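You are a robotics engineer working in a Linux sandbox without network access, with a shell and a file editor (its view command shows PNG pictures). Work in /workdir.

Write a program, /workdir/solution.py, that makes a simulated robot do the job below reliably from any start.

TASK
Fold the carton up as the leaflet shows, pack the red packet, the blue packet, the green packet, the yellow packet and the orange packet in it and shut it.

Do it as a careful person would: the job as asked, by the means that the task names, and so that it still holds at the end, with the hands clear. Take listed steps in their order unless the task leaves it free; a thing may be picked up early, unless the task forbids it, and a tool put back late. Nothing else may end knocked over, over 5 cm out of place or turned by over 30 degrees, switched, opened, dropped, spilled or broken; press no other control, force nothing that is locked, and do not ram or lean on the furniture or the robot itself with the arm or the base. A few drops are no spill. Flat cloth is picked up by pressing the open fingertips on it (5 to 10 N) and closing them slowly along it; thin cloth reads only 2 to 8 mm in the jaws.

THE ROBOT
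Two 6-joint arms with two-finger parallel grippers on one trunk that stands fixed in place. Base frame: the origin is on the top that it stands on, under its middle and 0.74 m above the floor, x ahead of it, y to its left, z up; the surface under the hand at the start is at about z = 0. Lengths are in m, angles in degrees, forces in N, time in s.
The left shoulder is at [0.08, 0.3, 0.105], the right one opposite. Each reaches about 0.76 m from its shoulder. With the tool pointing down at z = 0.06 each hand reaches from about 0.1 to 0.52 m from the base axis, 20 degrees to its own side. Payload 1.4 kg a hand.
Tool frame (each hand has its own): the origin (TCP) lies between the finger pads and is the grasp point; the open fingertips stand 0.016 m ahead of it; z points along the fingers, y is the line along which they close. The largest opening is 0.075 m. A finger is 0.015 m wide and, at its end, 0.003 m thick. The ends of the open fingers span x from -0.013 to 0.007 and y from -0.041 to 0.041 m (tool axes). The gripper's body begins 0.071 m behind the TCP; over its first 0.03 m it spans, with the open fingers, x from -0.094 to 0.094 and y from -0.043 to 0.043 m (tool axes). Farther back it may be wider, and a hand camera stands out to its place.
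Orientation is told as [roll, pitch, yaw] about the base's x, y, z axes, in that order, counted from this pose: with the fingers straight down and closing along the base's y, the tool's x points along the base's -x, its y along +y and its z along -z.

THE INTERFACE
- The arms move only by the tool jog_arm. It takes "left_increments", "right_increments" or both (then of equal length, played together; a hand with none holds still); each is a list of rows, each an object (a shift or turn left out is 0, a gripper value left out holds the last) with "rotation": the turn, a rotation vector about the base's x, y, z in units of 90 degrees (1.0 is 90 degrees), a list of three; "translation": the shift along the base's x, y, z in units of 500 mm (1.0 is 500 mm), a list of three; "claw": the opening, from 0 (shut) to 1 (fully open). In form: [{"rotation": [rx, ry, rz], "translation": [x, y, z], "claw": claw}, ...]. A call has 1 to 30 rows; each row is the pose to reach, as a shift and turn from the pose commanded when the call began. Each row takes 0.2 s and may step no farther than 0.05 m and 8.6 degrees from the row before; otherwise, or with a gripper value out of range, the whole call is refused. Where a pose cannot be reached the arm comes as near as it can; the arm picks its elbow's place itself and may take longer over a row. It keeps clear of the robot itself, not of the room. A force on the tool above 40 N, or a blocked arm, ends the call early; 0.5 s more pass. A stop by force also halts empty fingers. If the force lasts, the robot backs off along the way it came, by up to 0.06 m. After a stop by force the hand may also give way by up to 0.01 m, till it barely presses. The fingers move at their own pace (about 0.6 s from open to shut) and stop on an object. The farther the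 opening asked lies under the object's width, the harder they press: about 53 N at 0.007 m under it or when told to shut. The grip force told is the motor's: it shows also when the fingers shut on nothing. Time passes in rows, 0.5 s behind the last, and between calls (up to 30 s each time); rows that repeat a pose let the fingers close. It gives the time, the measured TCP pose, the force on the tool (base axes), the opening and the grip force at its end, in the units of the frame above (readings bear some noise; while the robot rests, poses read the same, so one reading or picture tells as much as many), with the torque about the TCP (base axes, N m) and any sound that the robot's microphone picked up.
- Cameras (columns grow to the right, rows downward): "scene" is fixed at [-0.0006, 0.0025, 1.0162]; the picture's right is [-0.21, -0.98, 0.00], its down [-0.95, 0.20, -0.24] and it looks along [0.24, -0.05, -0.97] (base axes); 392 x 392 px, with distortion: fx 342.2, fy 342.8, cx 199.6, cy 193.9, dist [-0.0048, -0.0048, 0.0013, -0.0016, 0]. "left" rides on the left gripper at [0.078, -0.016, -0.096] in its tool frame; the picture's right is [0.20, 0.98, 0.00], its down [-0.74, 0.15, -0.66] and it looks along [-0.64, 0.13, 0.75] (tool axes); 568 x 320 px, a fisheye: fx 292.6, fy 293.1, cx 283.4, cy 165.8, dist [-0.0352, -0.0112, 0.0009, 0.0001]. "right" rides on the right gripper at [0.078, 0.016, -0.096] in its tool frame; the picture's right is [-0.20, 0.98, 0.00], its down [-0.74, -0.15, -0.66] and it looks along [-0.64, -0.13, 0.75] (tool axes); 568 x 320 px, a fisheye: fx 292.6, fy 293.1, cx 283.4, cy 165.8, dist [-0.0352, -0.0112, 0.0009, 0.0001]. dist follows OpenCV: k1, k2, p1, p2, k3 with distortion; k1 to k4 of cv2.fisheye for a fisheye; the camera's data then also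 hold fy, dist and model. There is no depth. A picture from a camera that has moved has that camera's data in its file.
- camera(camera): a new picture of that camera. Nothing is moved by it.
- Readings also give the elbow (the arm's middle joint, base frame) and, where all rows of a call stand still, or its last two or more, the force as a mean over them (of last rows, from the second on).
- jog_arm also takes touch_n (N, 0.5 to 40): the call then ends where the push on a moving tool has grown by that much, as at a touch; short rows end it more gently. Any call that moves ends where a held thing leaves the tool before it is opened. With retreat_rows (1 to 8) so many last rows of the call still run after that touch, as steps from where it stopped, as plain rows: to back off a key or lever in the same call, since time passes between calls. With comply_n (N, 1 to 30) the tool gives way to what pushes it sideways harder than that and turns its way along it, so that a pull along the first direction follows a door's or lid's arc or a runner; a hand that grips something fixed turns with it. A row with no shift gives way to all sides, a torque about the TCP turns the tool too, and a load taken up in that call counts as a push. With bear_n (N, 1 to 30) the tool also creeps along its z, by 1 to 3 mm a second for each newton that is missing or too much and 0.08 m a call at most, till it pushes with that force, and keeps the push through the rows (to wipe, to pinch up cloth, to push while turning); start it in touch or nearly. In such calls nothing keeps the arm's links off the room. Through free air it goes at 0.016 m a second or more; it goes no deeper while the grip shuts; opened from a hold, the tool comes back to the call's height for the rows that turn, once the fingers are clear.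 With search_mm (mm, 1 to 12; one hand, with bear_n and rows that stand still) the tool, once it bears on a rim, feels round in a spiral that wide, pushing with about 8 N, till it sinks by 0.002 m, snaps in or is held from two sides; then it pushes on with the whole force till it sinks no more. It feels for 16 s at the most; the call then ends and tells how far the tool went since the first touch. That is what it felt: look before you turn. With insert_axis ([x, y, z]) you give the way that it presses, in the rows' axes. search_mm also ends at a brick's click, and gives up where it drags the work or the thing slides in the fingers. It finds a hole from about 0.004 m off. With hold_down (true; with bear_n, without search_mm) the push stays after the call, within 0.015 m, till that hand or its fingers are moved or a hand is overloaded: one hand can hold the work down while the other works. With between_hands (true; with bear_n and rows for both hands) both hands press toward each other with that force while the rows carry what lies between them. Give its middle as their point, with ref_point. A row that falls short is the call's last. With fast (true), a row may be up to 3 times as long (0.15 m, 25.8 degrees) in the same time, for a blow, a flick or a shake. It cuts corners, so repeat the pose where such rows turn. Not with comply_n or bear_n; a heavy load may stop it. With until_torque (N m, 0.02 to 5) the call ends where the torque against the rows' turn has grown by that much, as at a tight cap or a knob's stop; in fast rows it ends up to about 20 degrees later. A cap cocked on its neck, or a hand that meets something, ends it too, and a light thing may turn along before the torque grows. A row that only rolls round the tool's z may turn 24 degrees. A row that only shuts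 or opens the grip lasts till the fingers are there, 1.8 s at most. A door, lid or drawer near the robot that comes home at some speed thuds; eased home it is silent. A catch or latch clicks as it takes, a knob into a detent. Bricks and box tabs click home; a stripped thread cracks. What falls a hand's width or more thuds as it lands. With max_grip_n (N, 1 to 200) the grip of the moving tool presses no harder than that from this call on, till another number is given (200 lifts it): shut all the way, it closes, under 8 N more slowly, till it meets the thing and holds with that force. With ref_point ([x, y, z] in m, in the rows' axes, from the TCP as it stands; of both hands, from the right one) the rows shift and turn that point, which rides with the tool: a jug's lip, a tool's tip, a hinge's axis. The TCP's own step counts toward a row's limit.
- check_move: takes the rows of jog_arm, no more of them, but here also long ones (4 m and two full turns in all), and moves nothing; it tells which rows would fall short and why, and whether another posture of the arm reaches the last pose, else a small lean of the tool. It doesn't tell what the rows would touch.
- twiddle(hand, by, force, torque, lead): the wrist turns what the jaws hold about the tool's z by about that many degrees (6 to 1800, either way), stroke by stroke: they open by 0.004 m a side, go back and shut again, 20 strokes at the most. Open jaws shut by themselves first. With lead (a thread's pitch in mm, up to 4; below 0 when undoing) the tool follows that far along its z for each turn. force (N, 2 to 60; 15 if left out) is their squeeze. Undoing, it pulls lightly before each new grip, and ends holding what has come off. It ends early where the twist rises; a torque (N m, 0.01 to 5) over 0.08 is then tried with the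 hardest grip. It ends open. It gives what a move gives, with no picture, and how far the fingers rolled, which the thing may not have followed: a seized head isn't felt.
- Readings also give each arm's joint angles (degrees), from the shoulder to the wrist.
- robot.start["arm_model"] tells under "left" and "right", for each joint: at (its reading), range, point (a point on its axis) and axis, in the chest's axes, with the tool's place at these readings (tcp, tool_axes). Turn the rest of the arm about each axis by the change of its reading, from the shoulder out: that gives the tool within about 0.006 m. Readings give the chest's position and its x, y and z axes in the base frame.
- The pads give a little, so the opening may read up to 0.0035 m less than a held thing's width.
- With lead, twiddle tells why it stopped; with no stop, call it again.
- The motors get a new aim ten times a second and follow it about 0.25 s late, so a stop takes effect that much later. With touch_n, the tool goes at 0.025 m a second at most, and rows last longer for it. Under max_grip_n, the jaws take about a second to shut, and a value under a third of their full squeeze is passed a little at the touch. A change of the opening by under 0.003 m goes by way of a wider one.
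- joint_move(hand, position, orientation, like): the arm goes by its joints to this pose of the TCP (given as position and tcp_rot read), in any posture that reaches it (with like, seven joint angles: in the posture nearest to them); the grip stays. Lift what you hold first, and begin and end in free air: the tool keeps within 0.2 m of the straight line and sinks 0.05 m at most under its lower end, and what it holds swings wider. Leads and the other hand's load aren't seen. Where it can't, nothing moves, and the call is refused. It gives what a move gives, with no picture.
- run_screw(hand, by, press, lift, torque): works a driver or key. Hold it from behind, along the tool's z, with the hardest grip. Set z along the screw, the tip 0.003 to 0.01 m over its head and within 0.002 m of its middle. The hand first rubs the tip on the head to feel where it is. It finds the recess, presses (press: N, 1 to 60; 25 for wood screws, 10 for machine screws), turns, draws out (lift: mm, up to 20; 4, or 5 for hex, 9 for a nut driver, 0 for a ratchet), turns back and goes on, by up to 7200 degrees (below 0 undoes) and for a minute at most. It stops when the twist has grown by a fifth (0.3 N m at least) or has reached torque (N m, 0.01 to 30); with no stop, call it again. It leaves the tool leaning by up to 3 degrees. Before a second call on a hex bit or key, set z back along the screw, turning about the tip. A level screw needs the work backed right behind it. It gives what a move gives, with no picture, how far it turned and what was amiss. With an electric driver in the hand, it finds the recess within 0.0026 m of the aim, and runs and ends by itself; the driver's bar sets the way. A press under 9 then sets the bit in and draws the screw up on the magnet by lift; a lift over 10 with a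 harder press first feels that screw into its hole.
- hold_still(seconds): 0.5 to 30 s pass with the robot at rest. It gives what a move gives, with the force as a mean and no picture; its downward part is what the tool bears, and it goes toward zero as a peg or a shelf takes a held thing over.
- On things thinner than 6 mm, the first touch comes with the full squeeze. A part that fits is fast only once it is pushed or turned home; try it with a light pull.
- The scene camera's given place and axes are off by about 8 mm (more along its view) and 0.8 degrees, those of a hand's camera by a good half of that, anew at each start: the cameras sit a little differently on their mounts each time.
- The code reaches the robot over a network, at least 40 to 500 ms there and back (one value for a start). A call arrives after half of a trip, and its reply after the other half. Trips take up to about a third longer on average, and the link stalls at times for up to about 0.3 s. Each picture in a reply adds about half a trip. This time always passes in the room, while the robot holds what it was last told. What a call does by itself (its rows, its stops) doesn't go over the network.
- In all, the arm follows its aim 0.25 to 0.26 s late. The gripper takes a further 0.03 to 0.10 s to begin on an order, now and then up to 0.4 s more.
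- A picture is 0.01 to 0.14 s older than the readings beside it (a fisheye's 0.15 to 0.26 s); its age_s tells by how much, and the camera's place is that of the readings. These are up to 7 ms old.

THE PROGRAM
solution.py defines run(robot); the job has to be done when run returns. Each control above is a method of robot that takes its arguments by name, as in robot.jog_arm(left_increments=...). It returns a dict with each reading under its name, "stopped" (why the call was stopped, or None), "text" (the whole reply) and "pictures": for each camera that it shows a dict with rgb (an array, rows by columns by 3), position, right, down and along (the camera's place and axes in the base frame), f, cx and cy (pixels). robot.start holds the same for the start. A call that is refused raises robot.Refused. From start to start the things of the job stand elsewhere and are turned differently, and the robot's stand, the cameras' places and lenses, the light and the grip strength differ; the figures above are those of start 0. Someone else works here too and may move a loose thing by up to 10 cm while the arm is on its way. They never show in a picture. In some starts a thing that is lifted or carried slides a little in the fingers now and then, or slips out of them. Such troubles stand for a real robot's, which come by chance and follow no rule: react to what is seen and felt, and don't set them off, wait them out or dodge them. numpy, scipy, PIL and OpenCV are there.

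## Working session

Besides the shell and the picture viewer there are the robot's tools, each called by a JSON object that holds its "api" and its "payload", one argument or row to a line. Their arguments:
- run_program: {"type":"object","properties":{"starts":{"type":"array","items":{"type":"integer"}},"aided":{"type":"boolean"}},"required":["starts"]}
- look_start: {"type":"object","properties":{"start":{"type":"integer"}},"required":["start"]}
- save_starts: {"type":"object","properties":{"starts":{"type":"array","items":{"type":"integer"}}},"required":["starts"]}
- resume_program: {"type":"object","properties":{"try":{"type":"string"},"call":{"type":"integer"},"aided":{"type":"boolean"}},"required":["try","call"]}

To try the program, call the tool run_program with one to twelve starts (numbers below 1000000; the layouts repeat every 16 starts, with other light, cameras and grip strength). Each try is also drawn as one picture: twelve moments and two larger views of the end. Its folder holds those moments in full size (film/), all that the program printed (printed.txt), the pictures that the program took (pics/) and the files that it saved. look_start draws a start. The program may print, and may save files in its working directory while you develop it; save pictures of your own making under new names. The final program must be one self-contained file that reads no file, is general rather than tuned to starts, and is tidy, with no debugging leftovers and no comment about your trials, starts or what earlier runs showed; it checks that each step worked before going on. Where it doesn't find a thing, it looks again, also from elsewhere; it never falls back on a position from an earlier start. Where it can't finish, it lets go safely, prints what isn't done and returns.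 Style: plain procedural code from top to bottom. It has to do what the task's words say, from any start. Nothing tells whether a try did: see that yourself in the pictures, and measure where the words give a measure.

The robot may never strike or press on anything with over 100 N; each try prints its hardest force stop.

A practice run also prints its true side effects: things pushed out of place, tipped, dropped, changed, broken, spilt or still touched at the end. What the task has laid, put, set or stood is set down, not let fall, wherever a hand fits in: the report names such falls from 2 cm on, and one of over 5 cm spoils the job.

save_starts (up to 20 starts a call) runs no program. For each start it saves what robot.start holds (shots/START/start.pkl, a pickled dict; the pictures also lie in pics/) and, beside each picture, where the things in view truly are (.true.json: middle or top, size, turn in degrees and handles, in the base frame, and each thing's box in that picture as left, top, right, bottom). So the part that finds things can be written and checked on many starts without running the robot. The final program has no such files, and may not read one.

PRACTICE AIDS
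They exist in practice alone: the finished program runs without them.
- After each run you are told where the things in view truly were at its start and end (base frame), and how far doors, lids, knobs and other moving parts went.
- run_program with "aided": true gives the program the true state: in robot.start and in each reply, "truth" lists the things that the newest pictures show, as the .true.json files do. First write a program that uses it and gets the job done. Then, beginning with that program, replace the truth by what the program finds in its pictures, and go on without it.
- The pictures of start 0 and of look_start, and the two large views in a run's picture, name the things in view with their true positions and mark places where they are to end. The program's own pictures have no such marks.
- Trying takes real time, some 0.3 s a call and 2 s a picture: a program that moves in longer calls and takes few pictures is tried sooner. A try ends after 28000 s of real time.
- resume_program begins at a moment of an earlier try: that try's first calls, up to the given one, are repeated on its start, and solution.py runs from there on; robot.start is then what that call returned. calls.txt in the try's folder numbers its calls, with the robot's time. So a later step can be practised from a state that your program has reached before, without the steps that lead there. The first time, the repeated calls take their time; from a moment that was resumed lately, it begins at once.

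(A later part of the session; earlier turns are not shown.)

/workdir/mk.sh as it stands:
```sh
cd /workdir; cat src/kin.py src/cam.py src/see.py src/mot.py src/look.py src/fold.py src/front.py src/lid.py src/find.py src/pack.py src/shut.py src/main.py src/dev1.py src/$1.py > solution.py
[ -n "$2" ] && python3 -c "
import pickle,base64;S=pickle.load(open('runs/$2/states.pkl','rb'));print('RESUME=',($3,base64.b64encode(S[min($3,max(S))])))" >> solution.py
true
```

```bash
cd /workdir && . ./env.sh && sh mk.sh e0x && cat src/e0x.py && cat n.sh d.sh t82.py t76.py && df -h /workdir | tail -1
```

```text
r=$(ls -d runs/* | tail -1); echo $r; sed -E 's/ (red|blu|gre|yel|ora)=[^ ]*//g' $r/notes.txt | cut -c1-${1:-170}
awk -v A=$2 -v B=$3 '{n=($1=="!")?$2:$1} n+0>=A&&n+0<=B' runs/$1/notes.txt | cut -c1-${4:-175}
import glob,re,sys
rows=[]
for f in sorted(sum((glob.glob(f'runs/{p}*/notes.txt') for p in sys.argv[1:]),[])):
    st={'LS':0,'RS':0};y=0;cur=None
    for l in open(f):
        for k in st:
            m=re.search(r' %s=(-?\d+)(?![\d(])'%k,l)
            if m and 'LOOK' not in l: st[k]=int(m[1])
        m=re.search(r'box=-?\d+,(-?\d+)',l)
        if m: y=int(m[1])
        w=l.split()
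        if len(w)>1 and w[1]=='lift_side':
            for m in re.finditer(r'\| ([lr]) (-?\d+),(-?\d+),(-?\d+) e(-?\d+),(-?\d+),(-?\d+) f(-?\d+),(-?\d+),(-?\d+) w7',l):
                h=m[1];a=st[h.upper()+'S']
                if cur is None: cur=[y*(1 if h=='l' else -1),f.split('/')[1],h,''];rows.append(cur)
                cur[3]+=' %d@%s(%s)'%(a,m[4],m[10])
        elif len(w)>1 and w[1]=='rest' and cur: cur[3]+=' R'
        elif len(w)>1 and (w[1] in('fold_side','LOOK')): cur=None
        elif w and w[0]=='PRINT' and cur: cur[3]+=' SLID';cur=None
for r in sorted(rows):
    a,*b=r[3].split(' R');print(r[0],r[1].replace('start',''),r[2],a,'|',b[0].split()[0] if b and b[0] else '', 'SLID2' if b and 'SLID' in r[3] else '')
import glob,sys,cv2,numpy as np,os
from mont import mont
out=[]
for d in sorted(glob.glob(f'runs/{sys.argv[1]}_start*/')):
    P=sorted(glob.glob(d+'pics/*.png'),key=lambda p:int(os.path.basename(p).split('_')[0]))
    n=[int(os.path.basename(p).split('_')[0]) for p in P]
    single=[p for i,p in enumerate(P) if n[i]-1 not in n and n[i]+1 not in n]
    a=cv2.imread(single[-1])[::-1,::-1][60:,:420];a=cv2.resize(a,(300,186))
    b=cv2.imread([p for p in P if 'left' in p][-1])[::-1,::-1][40:,60:512];b=cv2.resize(b,(300,186))
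    cv2.putText(a,d.split('start')[1][:-1],(4,14),0,.5,(0,255,255),1);out+=[a,b]
mont(out,'v/m.png',4)
/dev/vda        252G   12G   71G  14% /
```

{"api": "run_program", "payload": {
  "starts": [3008,3009,3010,3011,3014,3015,3017,3018,3020,3021,3022,3023],
  "aided": true
}}

```text
start 3008: the program ran to its end; ended at 858 s after 341 calls; force stops 0; side effects: none; picture: runs/091_start3008/film.png
truly, at the start (base frame, m): carton middle [0.17, -0.045, 0.002], turned -119.0 degrees; red packet middle [0.272, 0.208, 0.019], turned 167.0 degrees; carton inside top [0.172, -0.046, 0.003], turned -119.0 degrees; blue packet middle [0.343, 0.248, 0.018], turned 167.0 degrees; green packet middle [0.297, 0.315, 0.019], turned 167.0 degrees; yellow packet middle [0.265, -0.42, 0.018], turned 93.0 degrees; orange packet middle [0.343, -0.375, 0.018], turned 93.0 degrees; left order board middle [0.314, 0.255, 0.005], turned 77.0 degrees; carton lid flap middle [0.391, -0.169, 0.002], turned to 0.0 degrees (shut 90.0, open 0.0); right order board middle [0.304, -0.398, 0.005], turned 3.0 degrees; carton right lid wing middle [0.271, -0.226, 0.002], turned to 0.0 degrees (shut 90.0, open 0.0); carton lid middle [0.322, -0.13, 0.002], turned to -0.0 degrees (shut 90.0, open 0.0); carton back wall middle [0.248, -0.089, 0.002], turned to -0.0 degrees (shut 90.0, open 0.0); carton left lid wing middle [0.377, -0.036, 0.002], turned to 0.0 degrees (shut 90.0, open 0.0); orange t-shirt middle [0.411, 0.579, 0.035], its own corners (two of the hem, then the upper outer ends) [[0.383, 0.545, 0.006], [0.394, 0.603, 0.005], [0.379, 0.665, 0.005], [0.448, 0.531, 0.005]], the middle of its top edge [0.427, 0.635, 0.026], 20% lying open; blue washing tub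 middle [0.4, 0.58, 0.035], turned -90.0 degrees
truly, at the end (base frame, m): left order board middle [0.314, 0.255, 0.005], turned 77.0 degrees; right order board middle [0.304, -0.398, 0.005], turned 3.0 degrees; carton wall top middle [0.262, 0.08, 0.047], turned to 83.2 degrees (shut 90.0, open 0.0); carton front wall middle [0.261, 0.083, 0.024], turned to 89.4 degrees (shut 90.0, open 0.0); carton inner wall middle [0.262, 0.076, 0.025], turned to 95.8 degrees (shut 90.0, open 0.0); carton back wall middle [0.276, -0.05, 0.024], turned to 87.4 degrees (shut 90.0, open 0.0); carton lid middle [0.27, 0.01, 0.043], turned to 95.7 degrees (shut 90.0, open 0.0); carton left side middle [0.365, 0.028, 0.024], turned to 90.2 degrees (shut 90.0, open 0.0); carton right side middle [0.173, 0.006, 0.024], turned to 89.8 degrees (shut 90.0, open 0.0); carton right lid wing middle [0.178, 0.002, 0.026], turned to 92.1 degrees (shut 90.0, open 0.0); orange t-shirt middle [0.411, 0.579, 0.035], its own corners (two of the hem, then the upper outer ends) [[0.383, 0.545, 0.006], [0.394, 0.603, 0.005], [0.379, 0.665, 0.005], [0.448, 0.531, 0.005]], the middle of its top edge [0.427, 0.635, 0.026], 20% lying open; blue washing tub middle [0.4, 0.58, 0.035], turned -90.0 degrees; dish cloth middle [0.116, 0.594, 0.0], its own corners [[-0.011, 0.724, 0.001], [-0.016, 0.475, 0.001], [0.237, 0.468, 0.001], [0.241, 0.717, 0.001]], 100% lying open; carton leaflet middle [0.607, 0.024, 0.133], turned -92.0 degrees
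truly, parts that move: carton lid flap turns from 90 (shut) to 0 (open) degrees: 0 at the start, -17.9 to 110.9 on the way, 83.9 at the end; carton right lid wing turns from 90 (shut) to 0 (open) degrees: 0 at the start, 0 to 156.9 on the way, 92.1 at the end; carton lid turns from 90 (shut) to 0 (open) degrees: -0 at the start, -0.9 to 95.7 on the way, 95.7 at the end; carton back wall turns from 90 (shut) to 0 (open) degrees: -0 at the start, -1 to 90.6 on the way, 87.4 at the end; carton left lid wing turns from 90 (shut) to 0 (open) degrees: 0 at the start, 0 to 158.3 on the way, 93.7 at the end; carton left side turns from 90 (shut) to 0 (open) degrees: 0 at the start, 0 to 153.1 on the way, 90.2 at the end; carton left front ear turns from 90 (shut) to 0 (open) degrees: -0 at the start, -53 to 152.6 on the way, 89.6 at the end; carton left back ear turns from 90 (shut) to 0 (open) degrees: 0 at the start, -53 to 153.9 on the way, 89.4 at the end

start 3009: the program ran to its end; ended at 803 s after 338 calls; force stops 0; side effects: none; picture: runs/091_start3009/film.png
truly, at the start (base frame, m): carton middle [0.185, -0.067, 0.002], turned -95.0 degrees; red packet middle [0.277, 0.331, 0.019], turned 22.0 degrees; carton inside top [0.187, -0.067, 0.003], turned -95.0 degrees; blue packet middle [0.242, 0.258, 0.018], turned 22.0 degrees; green packet middle [0.318, 0.229, 0.019], turned 22.0 degrees; yellow packet middle [0.325, -0.398, 0.018], turned 168.0 degrees; orange packet middle [0.302, -0.312, 0.018], turned 168.0 degrees; right order board middle [0.314, -0.355, 0.005], turned 78.0 degrees; carton right lid wing middle [0.351, -0.19, 0.002], turned to 0.0 degrees (shut 90.0, open 0.0); left order board middle [0.27, 0.269,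 0.005], turned -68.0 degrees; carton right back ear middle [0.263, -0.193, 0.002], turned to 0.0 degrees (shut 90.0, open 0.0); carton lid flap middle [0.437, -0.089, 0.002], turned to 0.0 degrees (shut 90.0, open 0.0); carton lid middle [0.358, -0.082, 0.002], turned to -0.0 degrees (shut 90.0, open 0.0); carton right side middle [0.175, -0.185, 0.002], turned to 0.0 degrees (shut 90.0, open 0.0); carton leaflet middle [0.573, 0.071, 0.133], turned -97.0 degrees; carton back wall middle [0.274, -0.074, 0.002], turned to -0.0 degrees (shut 90.0, open 0.0)
truly, at the end (base frame, m): left order board middle [0.27, 0.269, 0.005], turned -68.0 degrees; right order board middle [0.314, -0.355, 0.005], turned 78.0 degrees; carton wall top middle [0.264, 0.086, 0.047], turned to 82.7 degrees (shut 90.0, open 0.0); carton front wall middle [0.264, 0.089, 0.024], turned to 89.4 degrees (shut 90.0, open 0.0); carton inner wall middle [0.264, 0.082, 0.025], turned to 96.3 degrees (shut 90.0, open 0.0); carton back wall middle [0.276, -0.045, 0.024], turned to 87.4 degrees (shut 90.0, open 0.0); carton lid middle [0.27, 0.015, 0.043], turned to 95.6 degrees (shut 90.0, open 0.0); carton left side middle [0.366, 0.031, 0.024], turned to 90.1 degrees (shut 90.0, open 0.0); carton right side middle [0.174, 0.014, 0.024], turned to 89.7 degrees (shut 90.0, open 0.0); carton right lid wing middle [0.18, 0.009, 0.026], turned to 93.2 degrees (shut 90.0, open 0.0); orange t-shirt middle [0.411, 0.579, 0.035], its own corners (two of the hem, then the upper outer ends) [[0.383, 0.545, 0.006], [0.394, 0.603, 0.005], [0.379, 0.665, 0.005], [0.448, 0.531, 0.005]], the middle of its top edge [0.427, 0.635, 0.026], 20% lying open; blue washing tub middle [0.4, 0.58, 0.035], turned -90.0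 degrees; dish cloth middle [0.116, 0.594, 0.0], its own corners [[-0.011, 0.724, 0.001], [-0.016, 0.475, 0.001], [0.237, 0.468, 0.001], [0.241, 0.717, 0.001]], 100% lying open; carton leaflet middle [0.573, 0.071, 0.133], turned -97.0 degrees; white basket divider middle [0.337, 0.47, -0.181], turned -90.0 degrees; grey post middle [0.395, 0.5, -0.162], turned 90.0 degrees
truly, parts that move: carton right lid wing turns from 90 (shut) to 0 (open) degrees: 0 at the start, 0 to 157.8 on the way, 93.2 at the end; carton right back ear turns from 90 (shut) to 0 (open) degrees: 0 at the start, -28.7 to 152.4 on the way, 89.6 at the end; carton lid flap turns from 90 (shut) to 0 (open) degrees: 0 at the start, -19.4 to 114.6 on the way, 83.9 at the end; carton lid turns from 90 (shut) to 0 (open) degrees: -0 at the start, -0.8 to 95.6 on the way, 95.6 at the end; carton right side turns from 90 (shut) to 0 (open) degrees: 0 at the start, 0 to 146.9 on the way, 89.7 at the end; carton back wall turns from 90 (shut) to 0 (open) degrees: -0 at the start, -0.8 to 90.6 on the way, 87.4 at the end; carton left back ear turns from 90 (shut) to 0 (open) degrees: 0 at the start, -34.1 to 154.3 on the way, 89.4 at the end; carton left front ear turns from 90 (shut) to 0 (open) degrees: -0 at the start, -34.2 to 151.9 on the way, 89.6 at the end

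start 3010: the program ran to its end; ended at 893 s after 348 calls; force stops 0; side effects: none; picture: runs/091_start3010/film.png
truly, at the start (base frame, m): carton middle [0.186, -0.055, 0.002], turned -77.0 degrees; red packet middle [0.377, 0.264, 0.019], turned -55.0 degrees; blue packet middle [0.298, 0.282, 0.018], turned -55.0 degrees; green packet middle [0.287, 0.201, 0.019], turned -55.0 degrees; yellow packet middle [0.268, -0.389, 0.018], turned 110.0 degrees; orange packet middle [0.33, -0.324, 0.018], turned 110.0 degrees; left order board middle [0.315, 0.257, 0.005], turned -145.0 degrees; right order board middle [0.299, -0.357, 0.005], turned 20.0 degrees; carton right lid wing middle [0.382, -0.122, 0.002], turned to 0.0 degrees (shut 90.0, open 0.0); carton right back ear middle [0.299, -0.152, 0.002], turned to 0.0 degrees (shut 90.0, open 0.0); carton left lid wing middle [0.334, 0.09, 0.002], turned to 0.0 degrees (shut 90.0, open 0.0); carton right side middle [0.212, -0.171, 0.002], turned to 0.0 degrees (shut 90.0, open 0.0); carton leaflet middle [0.577, -0.096, 0.133], turned -92.0 degrees; carton left back ear middle [0.246, 0.08, 0.002], turned to 0.0 degrees (shut 90.0, open 0.0); orange t-shirt middle [0.411, 0.579, 0.035], its own corners (two of the hem, then the upper outer ends) [[0.383, 0.545, 0.006], [0.394, 0.603, 0.005], [0.379, 0.665, 0.005], [0.448, 0.531, 0.005]], the middle of its top edge [0.427, 0.635, 0.026], 20% lying open; carton lid middle [0.355, -0.017, 0.002], turned to -0.0 degrees (shut 90.0, open 0.0)
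truly, at the end (base frame, m): carton middle [0.264, 0.019, 0.002], turned -172.0 degrees; left order board middle [0.315, 0.257, 0.005], turned -145.0 degrees; right order board middle [0.299, -0.357, 0.005], turned 20.0 degrees; carton wall top middle [0.255, 0.082, 0.047], turned to 82.3 degrees (shut 90.0, open 0.0); carton front wall middle [0.254, 0.085, 0.024], turned to 89.4 degrees (shut 90.0, open 0.0); carton inner wall middle [0.255, 0.078, 0.025], turned to 96.7 degrees (shut 90.0, open 0.0); carton back wall middle [0.273, -0.048, 0.024], turned to 87.4 degrees (shut 90.0, open 0.0); carton lid middle [0.265, 0.012, 0.043], turned to 95.6 degrees (shut 90.0, open 0.0); carton left side middle [0.359, 0.032, 0.024], turned to 90.3 degrees (shut 90.0, open 0.0); carton right side middle [0.168, 0.005, 0.024], turned to 89.8 degrees (shut 90.0, open 0.0); carton right lid wing middle [0.174, 0.001, 0.026], turned to 92.6 degrees (shut 90.0, open 0.0); orange t-shirt middle [0.411, 0.579, 0.035], its own corners (two of the hem, then the upper outer ends) [[0.383, 0.545, 0.006], [0.394, 0.603, 0.005], [0.379, 0.665, 0.005], [0.448, 0.531, 0.005]], the middle of its top edge [0.427, 0.635, 0.026], 20% lying open; blue washing tub middle [0.4, 0.58, 0.035], turned -90.0 degrees; dish cloth middle [0.116, 0.594, 0.0], its own corners [[-0.011, 0.724, 0.001], [-0.016, 0.475, 0.001], [0.237, 0.468, 0.001], [0.241, 0.717, 0.001]], 100% lying open; carton leaflet middle [0.577, -0.096, 0.133], turned -92.0 degrees
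truly, parts that move: carton right lid wing turns from 90 (shut) to 0 (open) degrees: 0 at the start, 0 to 156.8 on the way, 92.6 at the end; carton right back ear turns from 90 (shut) to 0 (open) degrees: 0 at the start, -34.3 to 151.5 on the way, 89.6 at the end; carton left lid wing turns from 90 (shut) to 0 (open) degrees: 0 at the start, 0 to 157.8 on the way, 93.4 at the end; carton right side turns from 90 (shut) to 0 (open) degrees: 0 at the start, 0 to 148.2 on the way, 89.8 at the end; carton left back ear turns from 90 (shut) to 0 (open) degrees: 0 at the start, -48.8 to 153.2 on the way, 89.4 at the end; carton lid turns from 90 (shut) to 0 (open) degrees: -0 at the start, -0.8 to 95.6 on the way, 95.6 at the end; carton left side turns from 90 (shut) to 0 (open) degrees: 0 at the start, 0 to 152 on the way, 90.3 at the end; carton left front ear turns from 90 (shut) to 0 (open) degrees: -0 at the start, -48.8 to 153.1 on the way, 89.6 at the end

start 3011: the program ran to its end; ended at 819 s after 352 calls; force stops 0; side effects: none; picture: runs/091_start3011/film.png
truly, at the start (base frame, m): carton middle [0.185, 0.024, 0.002], turned -78.0 degrees; red packet middle [0.404, 0.298, 0.019], turned -106.0 degrees; blue packet middle [0.368, 0.371, 0.018], turned -106.0 degrees; green packet middle [0.298, 0.329, 0.019], turned -106.0 degrees; yellow packet middle [0.288, -0.279, 0.018], turned -33.0 degrees; orange packet middle [0.277, -0.368, 0.018], turned -33.0 degrees; left order board middle [0.36, 0.342, 0.005], turned 164.0 degrees; right order board middle [0.282, -0.324, 0.005], turned -123.0 degrees; carton left lid wing middle [0.334, 0.167, 0.002], turned to 0.0 degrees (shut 90.0, open 0.0); carton left back ear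 middle [0.247, 0.159, 0.002], turned to 0.0 degrees (shut 90.0, open 0.0); carton lid flap middle [0.432, 0.076, 0.002], turned to 0.0 degrees (shut 90.0, open 0.0); carton lid middle [0.354, 0.06, 0.002], turned to -0.0 degrees (shut 90.0, open 0.0); carton right back ear middle [0.296, -0.074, 0.002], turned to 0.0 degrees (shut 90.0, open 0.0); carton right lid wing middle [0.379, -0.046, 0.002], turned to 0.0 degrees (shut 90.0, open 0.0); carton right side middle [0.209, -0.093, 0.002], turned to 0.0 degrees (shut 90.0, open 0.0); carton back wall middle [0.272, 0.042, 0.002], turned to -0.0 degrees (shut 90.0, open 0.0)
truly, at the end (base frame, m): right order board middle [0.282, -0.324, 0.005], turned -123.0 degrees; left order board middle [0.36, 0.342, 0.005], turned 164.0 degrees; carton wall top middle [0.273, 0.083, 0.047], turned to 83.6 degrees (shut 90.0, open 0.0); carton front wall middle [0.273, 0.086, 0.024], turned to 89.4 degrees (shut 90.0, open 0.0); carton inner wall middle [0.273, 0.079, 0.025], turned to 95.5 degrees (shut 90.0, open 0.0); carton back wall middle [0.285, -0.047, 0.024], turned to 87.4 degrees (shut 90.0, open 0.0); carton lid middle [0.279, 0.013, 0.043], turned to 95.7 degrees (shut 90.0, open 0.0); carton left side middle [0.375, 0.029, 0.024], turned to 90.2 degrees (shut 90.0, open 0.0); carton right side middle [0.182, 0.011, 0.024], turned to 89.8 degrees (shut 90.0, open 0.0); carton right lid wing middle [0.188, 0.006, 0.026], turned to 92.0 degrees (shut 90.0, open 0.0); orange t-shirt middle [0.411, 0.679, 0.035], its own corners (two of the hem, then the upper outer ends) [[0.383, 0.645, 0.006], [0.394, 0.703, 0.005], [0.379, 0.765, 0.005], [0.448, 0.631, 0.005]], the middle of its top edge [0.427, 0.735, 0.026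], 20% lying open; carton leaflet middle [0.635, -0.063, 0.133], turned -95.0 degrees; blue washing tub middle [0.4, 0.68, 0.035], turned -90.0 degrees
truly, parts that move: carton left lid wing turns from 90 (shut) to 0 (open) degrees: 0 at the start, 0 to 157.8 on the way, 93.3 at the end; carton left back ear turns from 90 (shut) to 0 (open) degrees: 0 at the start, -29.6 to 153.3 on the way, 89.4 at the end; carton lid flap turns from 90 (shut) to 0 (open) degrees: 0 at the start, -19.9 to 112.5 on the way, 83.9 at the end; carton lid turns from 90 (shut) to 0 (open) degrees: -0 at the start, -0.9 to 95.7 on the way, 95.7 at the end; carton right back ear turns from 90 (shut) to 0 (open) degrees: 0 at the start, -30.1 to 153.3 on the way, 89.6 at the end; carton right lid wing turns from 90 (shut) to 0 (open) degrees: 0 at the start, 0 to 156.6 on the way, 92 at the end; carton right side turns from 90 (shut) to 0 (open) degrees: 0 at the start, 0 to 147.3 on the way, 89.8 at the end; carton back wall turns from 90 (shut) to 0 (open) degrees: -0 at the start, -0.9 to 90.6 on the way, 87.4 at the end

start 3014: the program ran to its end; ended at 822 s after 349 calls; force stops 0; side effects: none; picture: runs/091_start3014/film.png
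truly, at the start (base frame, m): carton middle [0.171, -0.059, 0.002], turned -94.0 degrees; red packet middle [0.337, 0.302, 0.019], turned -28.0 degrees; carton inside top [0.173, -0.06, 0.003], turned -94.0 degrees; blue packet middle [0.259, 0.282, 0.018], turned -28.0 degrees; green packet middle [0.285, 0.205, 0.019], turned -28.0 degrees; yellow packet middle [0.287, -0.288, 0.018], turned 12.0 degrees; orange packet middle [0.343, -0.358, 0.018], turned 12.0 degrees; right order board middle [0.315, -0.323, 0.005], turned -78.0 degrees; left order board middle [0.285, 0.268, 0.005], turned -118.0 degrees; carton right lid wing middle [0.338, -0.181, 0.002], turned to 0.0 degrees (shut 90.0, open 0.0); carton right back ear middle [0.25, -0.185, 0.002], turned to 0.0 degrees (shut 90.0, open 0.0); carton lid flap middle [0.423, -0.079, 0.002], turned to 0.0 degrees (shut 90.0, open 0.0); carton lid middle [0.344, -0.073, 0.002], turned to -0.0 degrees (shut 90.0, open 0.0); carton left lid wing middle [0.355, 0.036, 0.002], turned to 0.0 degrees (shut 90.0, open 0.0); carton right side middle [0.162, -0.178, 0.002], turned to 0.0 degrees (shut 90.0, open 0.0); carton back wall middle [0.26, -0.066, 0.002], turned to -0.0 degrees (shut 90.0, open 0.0)
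truly, at the end (base frame, m): left order board middle [0.285, 0.268, 0.005], turned -118.0 degrees; right order board middle [0.315, -0.323, 0.005], turned -78.0 degrees; carton wall top middle [0.26, 0.086, 0.047], turned to 83.2 degrees (shut 90.0, open 0.0); carton front wall middle [0.259, 0.089, 0.024], turned to 89.4 degrees (shut 90.0, open 0.0); carton inner wall middle [0.26, 0.082, 0.025], turned to 96.2 degrees (shut 90.0, open 0.0); carton back wall middle [0.276, -0.044, 0.024], turned to 87.4 degrees (shut 90.0, open 0.0); carton lid middle [0.269, 0.016, 0.044], turned to 95.1 degrees (shut 90.0, open 0.0); carton left side middle [0.363, 0.035, 0.024], turned to 90.4 degrees (shut 90.0, open 0.0); carton right side middle [0.172, 0.011, 0.024], turned to 89.6 degrees (shut 90.0, open 0.0); carton right lid wing middle [0.178, 0.006, 0.027], turned to 92.3 degrees (shut 90.0, open 0.0); orange t-shirt middle [0.411, 0.579, 0.035], its own corners (two of the hem, then the upper outer ends) [[0.383, 0.545, 0.006], [0.394, 0.603, 0.005], [0.379, 0.665, 0.005], [0.448, 0.531, 0.005]], the middle of its top edge [0.427, 0.635, 0.026], 20% lying open; blue washing tub middle [0.4, 0.58, 0.035], turned -90.0 degrees; dish cloth middle [0.116, 0.594, 0.0], its own corners [[-0.011, 0.724, 0.001], [-0.016, 0.475, 0.001], [0.237, 0.468, 0.001], [0.241, 0.717, 0.001]], 100% lying open; carton leaflet middle [0.595, 0.057, 0.133], turned -104.0 degrees
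truly, parts that move: carton right lid wing turns from 90 (shut) to 0 (open) degrees: 0 at the start, 0 to 157.3 on the way, 92.3 at the end; carton right back ear turns from 90 (shut) to 0 (open) degrees: 0 at the start, -29.4 to 152.1 on the way, 89.6 at the end; carton lid flap turns from 90 (shut) to 0 (open) degrees: 0 at the start, -19.9 to 110.6 on the way, 84.1 at the end; carton lid turns from 90 (shut) to 0 (open) degrees: -0 at the start, -0.7 to 95.1 on the way, 95.1 at the end; carton left lid wing turns from 90 (shut) to 0 (open) degrees: 0 at the start, 0 to 157.8 on the way, 93.3 at the end; carton right side turns from 90 (shut) to 0 (open) degrees: 0 at the start, 0 to 147.1 on the way, 89.6 at the end; carton back wall turns from 90 (shut) to 0 (open) degrees: -0 at the start, -0.9 to 90.6 on the way, 87.4 at the end; carton left side turns from 90 (shut) to 0 (open) degrees: 0 at the start, 0 to 147.2 on the way, 90.4 at the end

start 3015: the program ran to its end; ended at 825 s after 334 calls; force stops 0; side effects: none; picture: runs/091_start3015/film.png
truly, at the start (base frame, m): carton middle [0.213, -0.088, 0.002], turned -56.0 degrees; red packet middle [0.311, 0.195, 0.019], turned -168.0 degrees; blue packet middle [0.358, 0.261, 0.018], turned -168.0 degrees; green packet middle [0.288, 0.303, 0.019], turned -168.0 degrees; yellow packet middle [0.37, -0.449, 0.018], turned -115.0 degrees; orange packet middle [0.281, -0.452, 0.018], turned -115.0 degrees; left order board middle [0.329, 0.255, 0.005], turned 102.0 degrees; right order board middle [0.326, -0.451, 0.005], turned 155.0 degrees; carton left lid wing middle [0.299, 0.1, 0.002], turned to 0.0 degrees (shut 90.0, open 0.0); carton lid flap middle [0.423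, 0.053, 0.002], turned to 0.0 degrees (shut 90.0, open 0.0); carton right front ear middle [0.203, -0.238, 0.002], turned to -0.0 degrees (shut 90.0, open 0.0); orange t-shirt middle [0.411, 0.579, 0.035], its own corners (two of the hem, then the upper outer ends) [[0.383, 0.545, 0.006], [0.394, 0.603, 0.005], [0.379, 0.665, 0.005], [0.448, 0.531, 0.005]], the middle of its top edge [0.427, 0.635, 0.026], 20% lying open; blue washing tub middle [0.4, 0.58, 0.035], turned -90.0 degrees; carton lid middle [0.357, 0.008, 0.002], turned to -0.0 degrees (shut 90.0, open 0.0); carton left back ear middle [0.22, 0.06, 0.002], turned to 0.0 degrees (shut 90.0, open 0.0); carton right side middle [0.279, -0.187, 0.002], turned to 0.0 degrees (shut 90.0, open 0.0)
truly, at the end (base frame, m): left order board middle [0.329, 0.255, 0.005], turned 102.0 degrees; carton wall top middle [0.265, 0.087, 0.047], turned to 81.1 degrees (shut 90.0, open 0.0); right order board middle [0.326, -0.451, 0.005], turned 155.0 degrees; carton front wall middle [0.265, 0.09, 0.024], turned to 89.4 degrees (shut 90.0, open 0.0); carton inner wall middle [0.266, 0.083, 0.025], turned to 97.9 degrees (shut 90.0, open 0.0); carton back wall middle [0.282, -0.043, 0.024], turned to 87.4 degrees (shut 90.0, open 0.0); carton lid middle [0.274, 0.017, 0.043], turned to 95.6 degrees (shut 90.0, open 0.0); carton left side middle [0.369, 0.036, 0.024], turned to 90.2 degrees (shut 90.0, open 0.0); carton right side middle [0.177, 0.012, 0.024], turned to 89.7 degrees (shut 90.0, open 0.0); carton right lid wing middle [0.183, 0.007, 0.026], turned to 93.1 degrees (shut 90.0, open 0.0); orange t-shirt middle [0.411, 0.579, 0.035], its own corners (two of the hem, then the upper outer ends) [[0.383,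 0.545, 0.006], [0.394, 0.603, 0.005], [0.379, 0.665, 0.005], [0.448, 0.531, 0.005]], the middle of its top edge [0.427, 0.635, 0.026], 20% lying open; blue washing tub middle [0.4, 0.58, 0.035], turned -90.0 degrees; dish cloth middle [0.116, 0.594, 0.0], its own corners [[-0.011, 0.724, 0.001], [-0.016, 0.475, 0.001], [0.237, 0.468, 0.001], [0.241, 0.717, 0.001]], 100% lying open; carton leaflet middle [0.63, -0.1, 0.133], turned -94.0 degrees
truly, parts that move: carton left lid wing turns from 90 (shut) to 0 (open) degrees: 0 at the start, 0 to 158.1 on the way, 93.6 at the end; carton lid flap turns from 90 (shut) to 0 (open) degrees: 0 at the start, -19.5 to 110.5 on the way, 84 at the end; carton right front ear turns from 90 (shut) to 0 (open) degrees: -0 at the start, -30.5 to 154.3 on the way, 89.6 at the end; carton lid turns from 90 (shut) to 0 (open) degrees: -0 at the start, -0.6 to 95.6 on the way, 95.6 at the end; carton left back ear turns from 90 (shut) to 0 (open) degrees: 0 at the start, -30.3 to 152.3 on the way, 89.5 at the end; carton right side turns from 90 (shut) to 0 (open) degrees: 0 at the start, 0 to 147.3 on the way, 89.7 at the end; carton left side turns from 90 (shut) to 0 (open) degrees: 0 at the start, 0 to 147.3 on the way, 90.2 at the end; carton back wall turns from 90 (shut) to 0 (open) degrees: -0 at the start, -1.1 to 90.6 on the way, 87.4 at the end

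start 3017: the program ran to its end; ended at 922 s after 391 calls; force stops 0; side effects: none; picture: runs/091_start3017/film.png
truly, at the start (base frame, m): carton middle [0.186, 0.096, 0.002], turned -120.0 degrees; red packet middle [0.124, 0.522, 0.019], turned 98.0 degrees; blue packet middle [0.187, 0.471, 0.018], turned 98.0 degrees; green packet middle [0.232, 0.538, 0.019], turned 98.0 degrees; yellow packet middle [0.326, -0.287, 0.018], turned 130.0 degrees; orange packet middle [0.361, -0.204, 0.018], turned 130.0 degrees; right order board middle [0.344, -0.246, 0.005], turned 40.0 degrees; carton left back ear middle [0.322, 0.156, 0.002], turned to 0.0 degrees (shut 90.0, open 0.0); carton leaflet middle [0.616, 0.262, 0.133], turned -82.0 degrees; carton left side middle [0.245, 0.2, 0.002], turned to 0.0 degrees (shut 90.0, open 0.0); carton left lid wing middle [0.393, 0.104, 0.002], turned to 0.0 degrees (shut 90.0, open 0.0); carton left front ear middle [0.165, 0.245, 0.002], turned to -0.0 degrees (shut 90.0, open 0.0); carton right lid wing middle [0.286, -0.085, 0.002], turned to 0.0 degrees (shut 90.0, open 0.0); carton lid flap middle [0.406, -0.028, 0.002], turned to 0.0 degrees (shut 90.0, open 0.0); carton back wall middle [0.264, 0.052, 0.002], turned to -0.0 degrees (shut 90.0, open 0.0); carton lid middle [0.337, 0.011, 0.002], turned to -0.0 degrees (shut 90.0, open 0.0)
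truly, at the end (base frame, m): right order board middle [0.347, -0.255, 0.005], turned 39.0 degrees; carton wall top middle [0.268, 0.088, 0.047], turned to 81.4 degrees (shut 90.0, open 0.0); carton front wall middle [0.267, 0.092, 0.024], turned to 89.4 degrees (shut 90.0, open 0.0); carton inner wall middle [0.268, 0.085, 0.025], turned to 97.8 degrees (shut 90.0, open 0.0); left order board middle [0.182, 0.501, 0.005], turned 8.0 degrees; carton back wall middle [0.28, -0.042, 0.024], turned to 87.4 degrees (shut 90.0, open 0.0); carton lid middle [0.274, 0.018, 0.044], turned to 95.0 degrees (shut 90.0, open 0.0); carton left side middle [0.37, 0.034, 0.024], turned to 90.2 degrees (shut 90.0, open 0.0); carton right side middle [0.177, 0.016, 0.024], turned to 89.6 degrees (shut 90.0, open 0.0); carton right lid wing middle [0.183, 0.012, 0.027], turned to 92.8 degrees (shut 90.0, open 0.0); carton leaflet middle [0.616, 0.262, 0.133], turned -82.0 degrees
truly, parts that move: carton left back ear turns from 90 (shut) to 0 (open) degrees: 0 at the start, -29.4 to 152.9 on the way, 89.4 at the end; carton left side turns from 90 (shut) to 0 (open) degrees: 0 at the start, 0 to 147.1 on the way, 90.2 at the end; carton left lid wing turns from 90 (shut) to 0 (open) degrees: 0 at the start, 0 to 159.3 on the way, 94.3 at the end; carton left front ear turns from 90 (shut) to 0 (open) degrees: -0 at the start, -29.5 to 152.5 on the way, 89.6 at the end; carton right lid wing turns from 90 (shut) to 0 (open) degrees: 0 at the start, 0 to 157.8 on the way, 92.8 at the end; carton lid flap turns from 90 (shut) to 0 (open) degrees: 0 at the start, -17.9 to 115.5 on the way, 84.4 at the end; carton back wall turns from 90 (shut) to 0 (open) degrees: -0 at the start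, -1 to 90.6 on the way, 87.4 at the end; carton lid turns from 90 (shut) to 0 (open) degrees: -0 at the start, -1.1 to 95 on the way, 95 at the end

start 3018: the program ran to its end; ended at 951 s after 342 calls; force stops 0; side effects: none; picture: runs/091_start3018/film.png
truly, at the start (base frame, m): carton middle [0.19, 0.017, 0.002], turned -77.0 degrees; red packet middle [0.299, 0.302, 0.019], turned -140.0 degrees; carton inside top [0.192, 0.017, 0.003], turned -77.0 degrees; blue packet middle [0.31, 0.382, 0.018], turned -140.0 degrees; green packet middle [0.229, 0.386, 0.019], turned -140.0 degrees; yellow packet middle [0.305, -0.281, 0.018], turned 91.0 degrees; orange packet middle [0.384, -0.239, 0.018], turned 91.0 degrees; right order board middle [0.345, -0.26, 0.005], turned 1.0 degrees; left order board middle [0.287, 0.363, 0.005], turned 130.0 degrees; carton left lid wing middle [0.338, 0.161, 0.002], turned to 0.0 degrees (shut 90.0, open 0.0); carton left back ear middle [0.251, 0.152, 0.002], turned to 0.0 degrees (shut 90.0, open 0.0); carton leaflet middle [0.594, 0.134, 0.133], turned -74.0 degrees; carton lid flap middle [0.437, 0.072, 0.002], turned to 0.0 degrees (shut 90.0, open 0.0); carton right back ear middle [0.303, -0.08, 0.002], turned to 0.0 degrees (shut 90.0, open 0.0); carton lid middle [0.359, 0.054, 0.002], turned to -0.0 degrees (shut 90.0, open 0.0); carton right lid wing middle [0.386, -0.051, 0.002], turned to 0.0 degrees (shut 90.0, open 0.0)
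truly, at the end (base frame, m): left order board middle [0.287, 0.363, 0.005], turned 130.0 degrees; right order board middle [0.345, -0.261, 0.005], turned 1.0 degrees; carton wall top middle [0.265, 0.08, 0.047], turned to 81.8 degrees (shut 90.0, open 0.0); carton front wall middle [0.265, 0.083, 0.024], turned to 89.4 degrees (shut 90.0, open 0.0); carton inner wall middle [0.265, 0.076, 0.025], turned to 97.3 degrees (shut 90.0, open 0.0); carton back wall middle [0.28, -0.051, 0.024], turned to 87.4 degrees (shut 90.0, open 0.0); carton lid middle [0.273, 0.01, 0.043], turned to 95.6 degrees (shut 90.0, open 0.0); carton left side middle [0.368, 0.028, 0.024], turned to 90.4 degrees (shut 90.0, open 0.0); carton right side middle [0.177, 0.005, 0.024], turned to 89.8 degrees (shut 90.0, open 0.0); carton right lid wing middle [0.182, 0.001, 0.026], turned to 92.1 degrees (shut 90.0, open 0.0); carton leaflet middle [0.594, 0.134, 0.133], turned -74.0 degrees; orange t-shirt middle [0.411, 0.679, 0.035], its own corners (two of the hem, then the upper outer ends) [[0.383, 0.645, 0.006], [0.394, 0.703, 0.005], [0.379, 0.765, 0.005], [0.448, 0.631, 0.005]], the middle of its top edge [0.427, 0.735, 0.026], 20% lying open; blue washing tub middle [0.4, 0.68, 0.035], turned -90.0 degrees
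truly, parts that move: carton left lid wing turns from 90 (shut) to 0 (open) degrees: 0 at the start, 0 to 158.5 on the way, 94 at the end; carton left back ear turns from 90 (shut) to 0 (open) degrees: 0 at the start, -32.9 to 151.7 on the way, 89.4 at the end; carton lid flap turns from 90 (shut) to 0 (open) degrees: 0 at the start, -18.6 to 111.7 on the way, 83.9 at the end; carton right back ear turns from 90 (shut) to 0 (open) degrees: 0 at the start, -31.5 to 151.4 on the way, 89.6 at the end; carton lid turns from 90 (shut) to 0 (open) degrees: -0 at the start, -0.8 to 95.6 on the way, 95.6 at the end; carton right lid wing turns from 90 (shut) to 0 (open) degrees: 0 at the start, 0 to 156.4 on the way, 92.1 at the end; carton left side turns from 90 (shut) to 0 (open) degrees: 0 at the start, 0 to 147.9 on the way, 90.4 at the end; carton back wall turns from 90 (shut) to 0 (open) degrees: -0 at the start, -0.8 to 90.6 on the way, 87.4 at the end

start 3020: the program ran to its end; ended at 831 s after 324 calls; force stops 0; side effects: none; picture: runs/091_start3020/film.png
truly, at the start (base frame, m): carton middle [0.163, 0.011, 0.002], turned -101.0 degrees; red packet middle [0.307, 0.41, 0.019], turned -23.0 degrees; blue packet middle [0.231, 0.383, 0.018], turned -23.0 degrees; green packet middle [0.264, 0.309, 0.019], turned -23.0 degrees; yellow packet middle [0.248, -0.343, 0.018], turned 118.0 degrees; orange packet middle [0.299, -0.27, 0.018], turned 118.0 degrees; right order board middle [0.273, -0.306, 0.005], turned 28.0 degrees; left order board middle [0.258, 0.371, 0.005], turned -113.0 degrees; carton right lid wing middle [0.317, -0.128, 0.002], turned to 0.0 degrees (shut 90.0, open 0.0); carton left lid wing middle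 [0.356, 0.085, 0.002], turned to 0.0 degrees (shut 90.0, open 0.0); carton left back ear middle [0.272, 0.111, 0.002], turned to 0.0 degrees (shut 90.0, open 0.0); carton right back ear middle [0.229, -0.122, 0.002], turned to 0.0 degrees (shut 90.0, open 0.0); carton lid flap middle [0.412, -0.035, 0.002], turned to 0.0 degrees (shut 90.0, open 0.0); carton left side middle [0.185, 0.128, 0.002], turned to 0.0 degrees (shut 90.0, open 0.0); carton leaflet middle [0.562, -0.045, 0.133], turned -100.0 degrees; carton lid middle [0.334, -0.021, 0.002], turned to -0.0 degrees (shut 90.0, open 0.0)
truly, at the end (base frame, m): right order board middle [0.273, -0.306, 0.005], turned 28.0 degrees; left order board middle [0.258, 0.372, 0.005], turned -113.0 degrees; carton wall top middle [0.266, 0.083, 0.047], turned to 80.6 degrees (shut 90.0, open 0.0); carton front wall middle [0.266, 0.087, 0.024], turned to 89.4 degrees (shut 90.0, open 0.0); carton inner wall middle [0.266, 0.08, 0.026], turned to 98.3 degrees (shut 90.0, open 0.0); carton back wall middle [0.279, -0.047, 0.024], turned to 87.4 degrees (shut 90.0, open 0.0); carton lid middle [0.273, 0.013, 0.043], turned to 95.5 degrees (shut 90.0, open 0.0); carton left side middle [0.368, 0.03, 0.024], turned to 90.1 degrees (shut 90.0, open 0.0); carton right side middle [0.176, 0.011, 0.024], turned to 89.7 degrees (shut 90.0, open 0.0); carton right lid wing middle [0.182, 0.006, 0.026], turned to 92.4 degrees (shut 90.0, open 0.0); carton leaflet middle [0.563, -0.045, 0.133], turned -100.0 degrees; orange t-shirt middle [0.411, 0.679, 0.035], its own corners (two of the hem, then the upper outer ends) [[0.383, 0.645, 0.006], [0.394, 0.703, 0.005], [0.379, 0.765, 0.005], [0.448, 0.631, 0.005]], the middle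 of its top edge [0.427, 0.735, 0.026], 20% lying open; blue washing tub middle [0.4, 0.68, 0.035], turned -90.0 degrees
truly, parts that move: carton right lid wing turns from 90 (shut) to 0 (open) degrees: 0 at the start, 0 to 156.3 on the way, 92.4 at the end; carton left lid wing turns from 90 (shut) to 0 (open) degrees: 0 at the start, 0 to 158.8 on the way, 93.9 at the end; carton left back ear turns from 90 (shut) to 0 (open) degrees: 0 at the start, -42.1 to 150.8 on the way, 89.4 at the end; carton right back ear turns from 90 (shut) to 0 (open) degrees: 0 at the start, -32.9 to 152 on the way, 89.7 at the end; carton lid flap turns from 90 (shut) to 0 (open) degrees: 0 at the start, -18.8 to 116.9 on the way, 84.1 at the end; carton left side turns from 90 (shut) to 0 (open) degrees: 0 at the start, 0 to 150.1 on the way, 90.1 at the end; carton lid turns from 90 (shut) to 0 (open) degrees: -0 at the start, -0.9 to 95.5 on the way, 95.5 at the end; carton back wall turns from 90 (shut) to 0 (open) degrees: -0 at the start, -1 to 90.6 on the way, 87.4 at the end

start 3021: the program ran to its end; ended at 882 s after 340 calls; force stops 0; side effects: none; picture: runs/091_start3021/film.png
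truly, at the start (base frame, m): carton middle [0.177, -0.131, 0.002], turned -98.0 degrees; red packet middle [0.413, 0.19, 0.019], turned -113.0 degrees; carton inside top [0.179, -0.131, 0.003], turned -98.0 degrees; blue packet middle [0.386, 0.267, 0.018], turned -113.0 degrees; green packet middle [0.312, 0.233, 0.019], turned -113.0 degrees; yellow packet middle [0.203, -0.433, 0.018], turned 74.0 degrees; orange packet middle [0.291, -0.418, 0.018], turned 74.0 degrees; left order board middle [0.374, 0.239, 0.005], turned 157.0 degrees; right order board middle [0.247, -0.425, 0.005], turned -16.0 degrees; carton right back ear middle [0.25, -0.26, 0.002], turned to 0.0 degrees (shut 90.0, open 0.0); carton right side middle [0.162, -0.249, 0.002], turned to 0.0 degrees (shut 90.0, open 0.0); orange t-shirt middle [0.411, 0.579, 0.035], its own corners (two of the hem, then the upper outer ends) [[0.383, 0.545, 0.006], [0.394, 0.603, 0.005], [0.379, 0.665, 0.005], [0.448, 0.531, 0.005]], the middle of its top edge [0.427, 0.635, 0.026], 20% lying open; blue washing tub middle [0.4, 0.58, 0.035], turned -90.0 degrees; carton right lid wing middle [0.338, -0.261, 0.002], turned to 0.0 degrees (shut 90.0, open 0.0); carton right front ear middle [0.071, -0.237, 0.002], turned to -0.0 degrees (shut 90.0, open 0.0); carton left back ear middle [0.281, -0.024, 0.002], turned to 0.0 degrees (shut 90.0, open 0.0)
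truly, at the end (base frame, m): left order board middle [0.375, 0.244, 0.005], turned 158.0 degrees; right order board middle [0.247, -0.425, 0.005], turned -16.0 degrees; carton wall top middle [0.258, 0.081, 0.047], turned to 82.2 degrees (shut 90.0, open 0.0); carton front wall middle [0.257, 0.085, 0.024], turned to 89.4 degrees (shut 90.0, open 0.0); carton inner wall middle [0.258, 0.078, 0.025], turned to 96.8 degrees (shut 90.0, open 0.0); carton back wall middle [0.274, -0.049, 0.024], turned to 87.4 degrees (shut 90.0, open 0.0); carton lid middle [0.266, 0.011, 0.043], turned to 95.6 degrees (shut 90.0, open 0.0); carton left side middle [0.361, 0.03, 0.024], turned to 90.5 degrees (shut 90.0, open 0.0); carton right side middle [0.17, 0.006, 0.024], turned to 89.7 degrees (shut 90.0, open 0.0); carton right lid wing middle [0.176, 0.002, 0.026], turned to 92.6 degrees (shut 90.0, open 0.0); orange t-shirt middle [0.411, 0.579, 0.035], its own corners (two of the hem, then the upper outer ends) [[0.383, 0.545, 0.006], [0.394, 0.603, 0.005], [0.379, 0.665, 0.005], [0.448, 0.531, 0.005]], the middle of its top edge [0.427, 0.635, 0.026], 20% lying open; blue washing tub middle [0.4, 0.58, 0.035], turned -90.0 degrees; dish cloth middle [0.116, 0.594, 0.0], its own corners [[-0.011, 0.724, 0.001], [-0.016, 0.475, 0.001], [0.237, 0.468, 0.001], [0.241, 0.717, 0.001]], 100% lying open
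truly, parts that move: carton right back ear turns from 90 (shut) to 0 (open) degrees: 0 at the start, -28.1 to 152.6 on the way, 89.6 at the end; carton right side turns from 90 (shut) to 0 (open) degrees: 0 at the start, 0 to 146.8 on the way, 89.7 at the end; carton right lid wing turns from 90 (shut) to 0 (open) degrees: 0 at the start, 0 to 157.2 on the way, 92.6 at the end; carton right front ear turns from 90 (shut) to 0 (open) degrees: -0 at the start, -28.2 to 153 on the way, 89.6 at the end; carton left back ear turns from 90 (shut) to 0 (open) degrees: 0 at the start, -33.5 to 151.9 on the way, 89.5 at the end; carton left side turns from 90 (shut) to 0 (open) degrees: 0 at the start, 0 to 148 on the way, 90.5 at the end; carton left front ear turns from 90 (shut) to 0 (open) degrees: -0 at the start, -33.5 to 152 on the way, 89.6 at the end; carton back wall turns from 90 (shut) to 0 (open) degrees: -0 at the start, -1 to 90.6 on the way, 87.4 at the end

start 3022: the program ran to its end; ended at 908 s after 369 calls; force stops 0; side effects: none; picture: runs/091_start3022/film.png
truly, at the start (base frame, m): carton middle [0.174, 0.03, 0.002], turned -79.0 degrees; red packet middle [0.285, 0.284, 0.019], turned -143.0 degrees; carton inside top [0.175, 0.031, 0.003], turned -79.0 degrees; blue packet middle [0.299, 0.364, 0.018], turned -143.0 degrees; green packet middle [0.218, 0.371, 0.019], turned -143.0 degrees; yellow packet middle [0.359, -0.34, 0.018], turned 177.0 degrees; orange packet middle [0.323, -0.258, 0.018], turned 177.0 degrees; right order board middle [0.341, -0.299, 0.005], turned 87.0 degrees; left order board middle [0.276, 0.346, 0.005], turned 127.0 degrees; carton left lid wing middle [0.325, 0.172, 0.002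], turned to 0.0 degrees (shut 90.0, open 0.0); carton left back ear middle [0.237, 0.165, 0.002], turned to 0.0 degrees (shut 90.0, open 0.0); carton lid flap middle [0.421, 0.081, 0.002], turned to 0.0 degrees (shut 90.0, open 0.0); carton leaflet middle [0.6, 0.142, 0.133], turned -80.0 degrees; carton lid middle [0.343, 0.065, 0.002], turned to -0.0 degrees (shut 90.0, open 0.0); carton right back ear middle [0.284, -0.069, 0.002], turned to 0.0 degrees (shut 90.0, open 0.0); carton right lid wing middle [0.368, -0.041, 0.002], turned to 0.0 degrees (shut 90.0, open 0.0)
truly, at the end (base frame, m): left order board middle [0.276, 0.346, 0.005], turned 127.0 degrees; right order board middle [0.341, -0.299, 0.005], turned 87.0 degrees; carton wall top middle [0.249, 0.085, 0.047], turned to 81.4 degrees (shut 90.0, open 0.0); carton front wall middle [0.249, 0.088, 0.024], turned to 89.4 degrees (shut 90.0, open 0.0); carton inner wall middle [0.25, 0.081, 0.025], turned to 97.6 degrees (shut 90.0, open 0.0); carton back wall middle [0.264, -0.046, 0.024], turned to 87.4 degrees (shut 90.0, open 0.0); carton lid middle [0.257, 0.014, 0.043], turned to 95.6 degrees (shut 90.0, open 0.0); carton left side middle [0.352, 0.032, 0.024], turned to 90.3 degrees (shut 90.0, open 0.0); carton right side middle [0.16, 0.011, 0.024], turned to 89.7 degrees (shut 90.0, open 0.0); carton right lid wing middle [0.167, 0.006, 0.026], turned to 93.1 degrees (shut 90.0, open 0.0); carton leaflet middle [0.6, 0.142, 0.133], turned -80.0 degrees; orange t-shirt middle [0.411, 0.679, 0.035], its own corners (two of the hem, then the upper outer ends) [[0.383, 0.645, 0.006], [0.394, 0.703, 0.005], [0.379, 0.765, 0.005], [0.448, 0.631, 0.005]], the middle of its top edge [0.427, 0.735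, 0.026], 20% lying open; blue washing tub middle [0.4, 0.68, 0.035], turned -90.0 degrees
truly, parts that move: carton left lid wing turns from 90 (shut) to 0 (open) degrees: 0 at the start, 0 to 158.8 on the way, 94.1 at the end; carton left back ear turns from 90 (shut) to 0 (open) degrees: 0 at the start, -35.8 to 154.5 on the way, 89.5 at the end; carton lid flap turns from 90 (shut) to 0 (open) degrees: 0 at the start, -20 to 112.6 on the way, 84 at the end; carton lid turns from 90 (shut) to 0 (open) degrees: -0 at the start, -0.8 to 95.6 on the way, 95.6 at the end; carton right back ear turns from 90 (shut) to 0 (open) degrees: 0 at the start, -36.7 to 150.7 on the way, 89.6 at the end; carton right lid wing turns from 90 (shut) to 0 (open) degrees: 0 at the start, 0 to 157.6 on the way, 93.1 at the end; carton left side turns from 90 (shut) to 0 (open) degrees: 0 at the start, 0 to 148.6 on the way, 90.3 at the end; carton back wall turns from 90 (shut) to 0 (open) degrees: -0 at the start, -1 to 90.6 on the way, 87.4 at the end

start 3023: the program ran to its end; ended at 874 s after 354 calls; force stops 0; side effects: none; picture: runs/091_start3023/film.png
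truly, at the start (base frame, m): carton middle [0.167, -0.096, 0.002], turned -101.0 degrees; red packet middle [0.362, 0.296, 0.019], turned -27.0 degrees; carton inside top [0.169, -0.096, 0.003], turned -101.0 degrees; blue packet middle [0.284, 0.275, 0.018], turned -27.0 degrees; green packet middle [0.313, 0.198, 0.019], turned -27.0 degrees; yellow packet middle [0.337, -0.433, 0.018], turned -109.0 degrees; orange packet middle [0.248, -0.446, 0.018], turned -109.0 degrees; left order board middle [0.311, 0.261, 0.005], turned -117.0 degrees; right order board middle [0.293, -0.44, 0.005], turned 161.0 degrees; carton right back ear middle [0.231, -0.23, 0.002], turned to 0.0 degrees (shut 90.0, open 0.0); orange t-shirt middle [0.411, 0.579, 0.035], its own corners (two of the hem, then the upper outer ends) [[0.383, 0.545, 0.006], [0.394, 0.603, 0.005], [0.379, 0.665, 0.005], [0.448, 0.531, 0.005]], the middle of its top edge [0.427, 0.635, 0.026], 20% lying open; carton right lid wing middle [0.319, -0.237, 0.002], turned to 0.0 degrees (shut 90.0, open 0.0); blue washing tub middle [0.4, 0.58, 0.035], turned -90.0 degrees; carton right side middle [0.144, -0.213, 0.002], turned to 0.0 degrees (shut 90.0, open 0.0); carton left back ear middle [0.278, 0.003, 0.002], turned to 0.0 degrees (shut 90.0, open 0.0); carton left lid wing middle [0.361, -0.024, 0.002], turned to 0.0 degrees (shut 90.0, open 0.0)
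truly, at the end (base frame, m): left order board middle [0.311, 0.261, 0.005], turned -117.0 degrees; right order board middle [0.293, -0.44, 0.005], turned 161.0 degrees; carton wall top middle [0.26, 0.089, 0.047], turned to 82.8 degrees (shut 90.0, open 0.0); carton front wall middle [0.259, 0.092, 0.024], turned to 89.4 degrees (shut 90.0, open 0.0); carton inner wall middle [0.26, 0.085, 0.025], turned to 96.2 degrees (shut 90.0, open 0.0); carton back wall middle [0.275, -0.041, 0.024], turned to 87.4 degrees (shut 90.0, open 0.0); carton lid middle [0.268, 0.019, 0.043], turned to 95.5 degrees (shut 90.0, open 0.0); carton left side middle [0.363, 0.037, 0.024], turned to 90.2 degrees (shut 90.0, open 0.0); carton right side middle [0.171, 0.015, 0.024], turned to 89.7 degrees (shut 90.0, open 0.0); carton right lid wing middle [0.177, 0.01, 0.027], turned to 93.0 degrees (shut 90.0, open 0.0); orange t-shirt middle [0.411, 0.579, 0.035], its own corners (two of the hem, then the upper outer ends) [[0.383, 0.545, 0.006], [0.394, 0.603, 0.005], [0.379, 0.665, 0.005], [0.448, 0.531, 0.005]], the middle of its top edge [0.427, 0.635, 0.026], 20% lying open; blue washing tub middle [0.4, 0.58, 0.035], turned -90.0 degrees; dish cloth middle [0.116, 0.594, 0.0], its own corners [[-0.011, 0.724, 0.001], [-0.016, 0.475, 0.001], [0.237, 0.468, 0.001], [0.241, 0.717, 0.001]], 100% lying open; carton leaflet middle [0.61, -0.082, 0.133], turned -82.0 degrees
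truly, parts that move: carton right back ear turns from 90 (shut) to 0 (open) degrees: 0 at the start, -48 to 151.7 on the way, 89.4 at the end; carton right lid wing turns from 90 (shut) to 0 (open) degrees: 0 at the start, 0 to 157.2 on the way, 93 at the end; carton right side turns from 90 (shut) to 0 (open) degrees: 0 at the start, 0 to 151.6 on the way, 89.7 at the end; carton left back ear turns from 90 (shut) to 0 (open) degrees: 0 at the start, -57.7 to 150.3 on the way, 89.5 at the end; carton left lid wing turns from 90 (shut) to 0 (open) degrees: 0 at the start, 0 to 158.4 on the way, 93.7 at the end; carton left side turns from 90 (shut) to 0 (open) degrees: 0 at the start, 0 to 154.4 on the way, 90.2 at the end; carton left front ear turns from 90 (shut) to 0 (open) degrees: -0 at the start, -57.7 to 153.3 on the way, 89.6 at the end; carton front wall turns from 90 (shut) to 0 (open) degrees: -0 at the start, -0 to 90.6 on the way, 89.4 at the end
```

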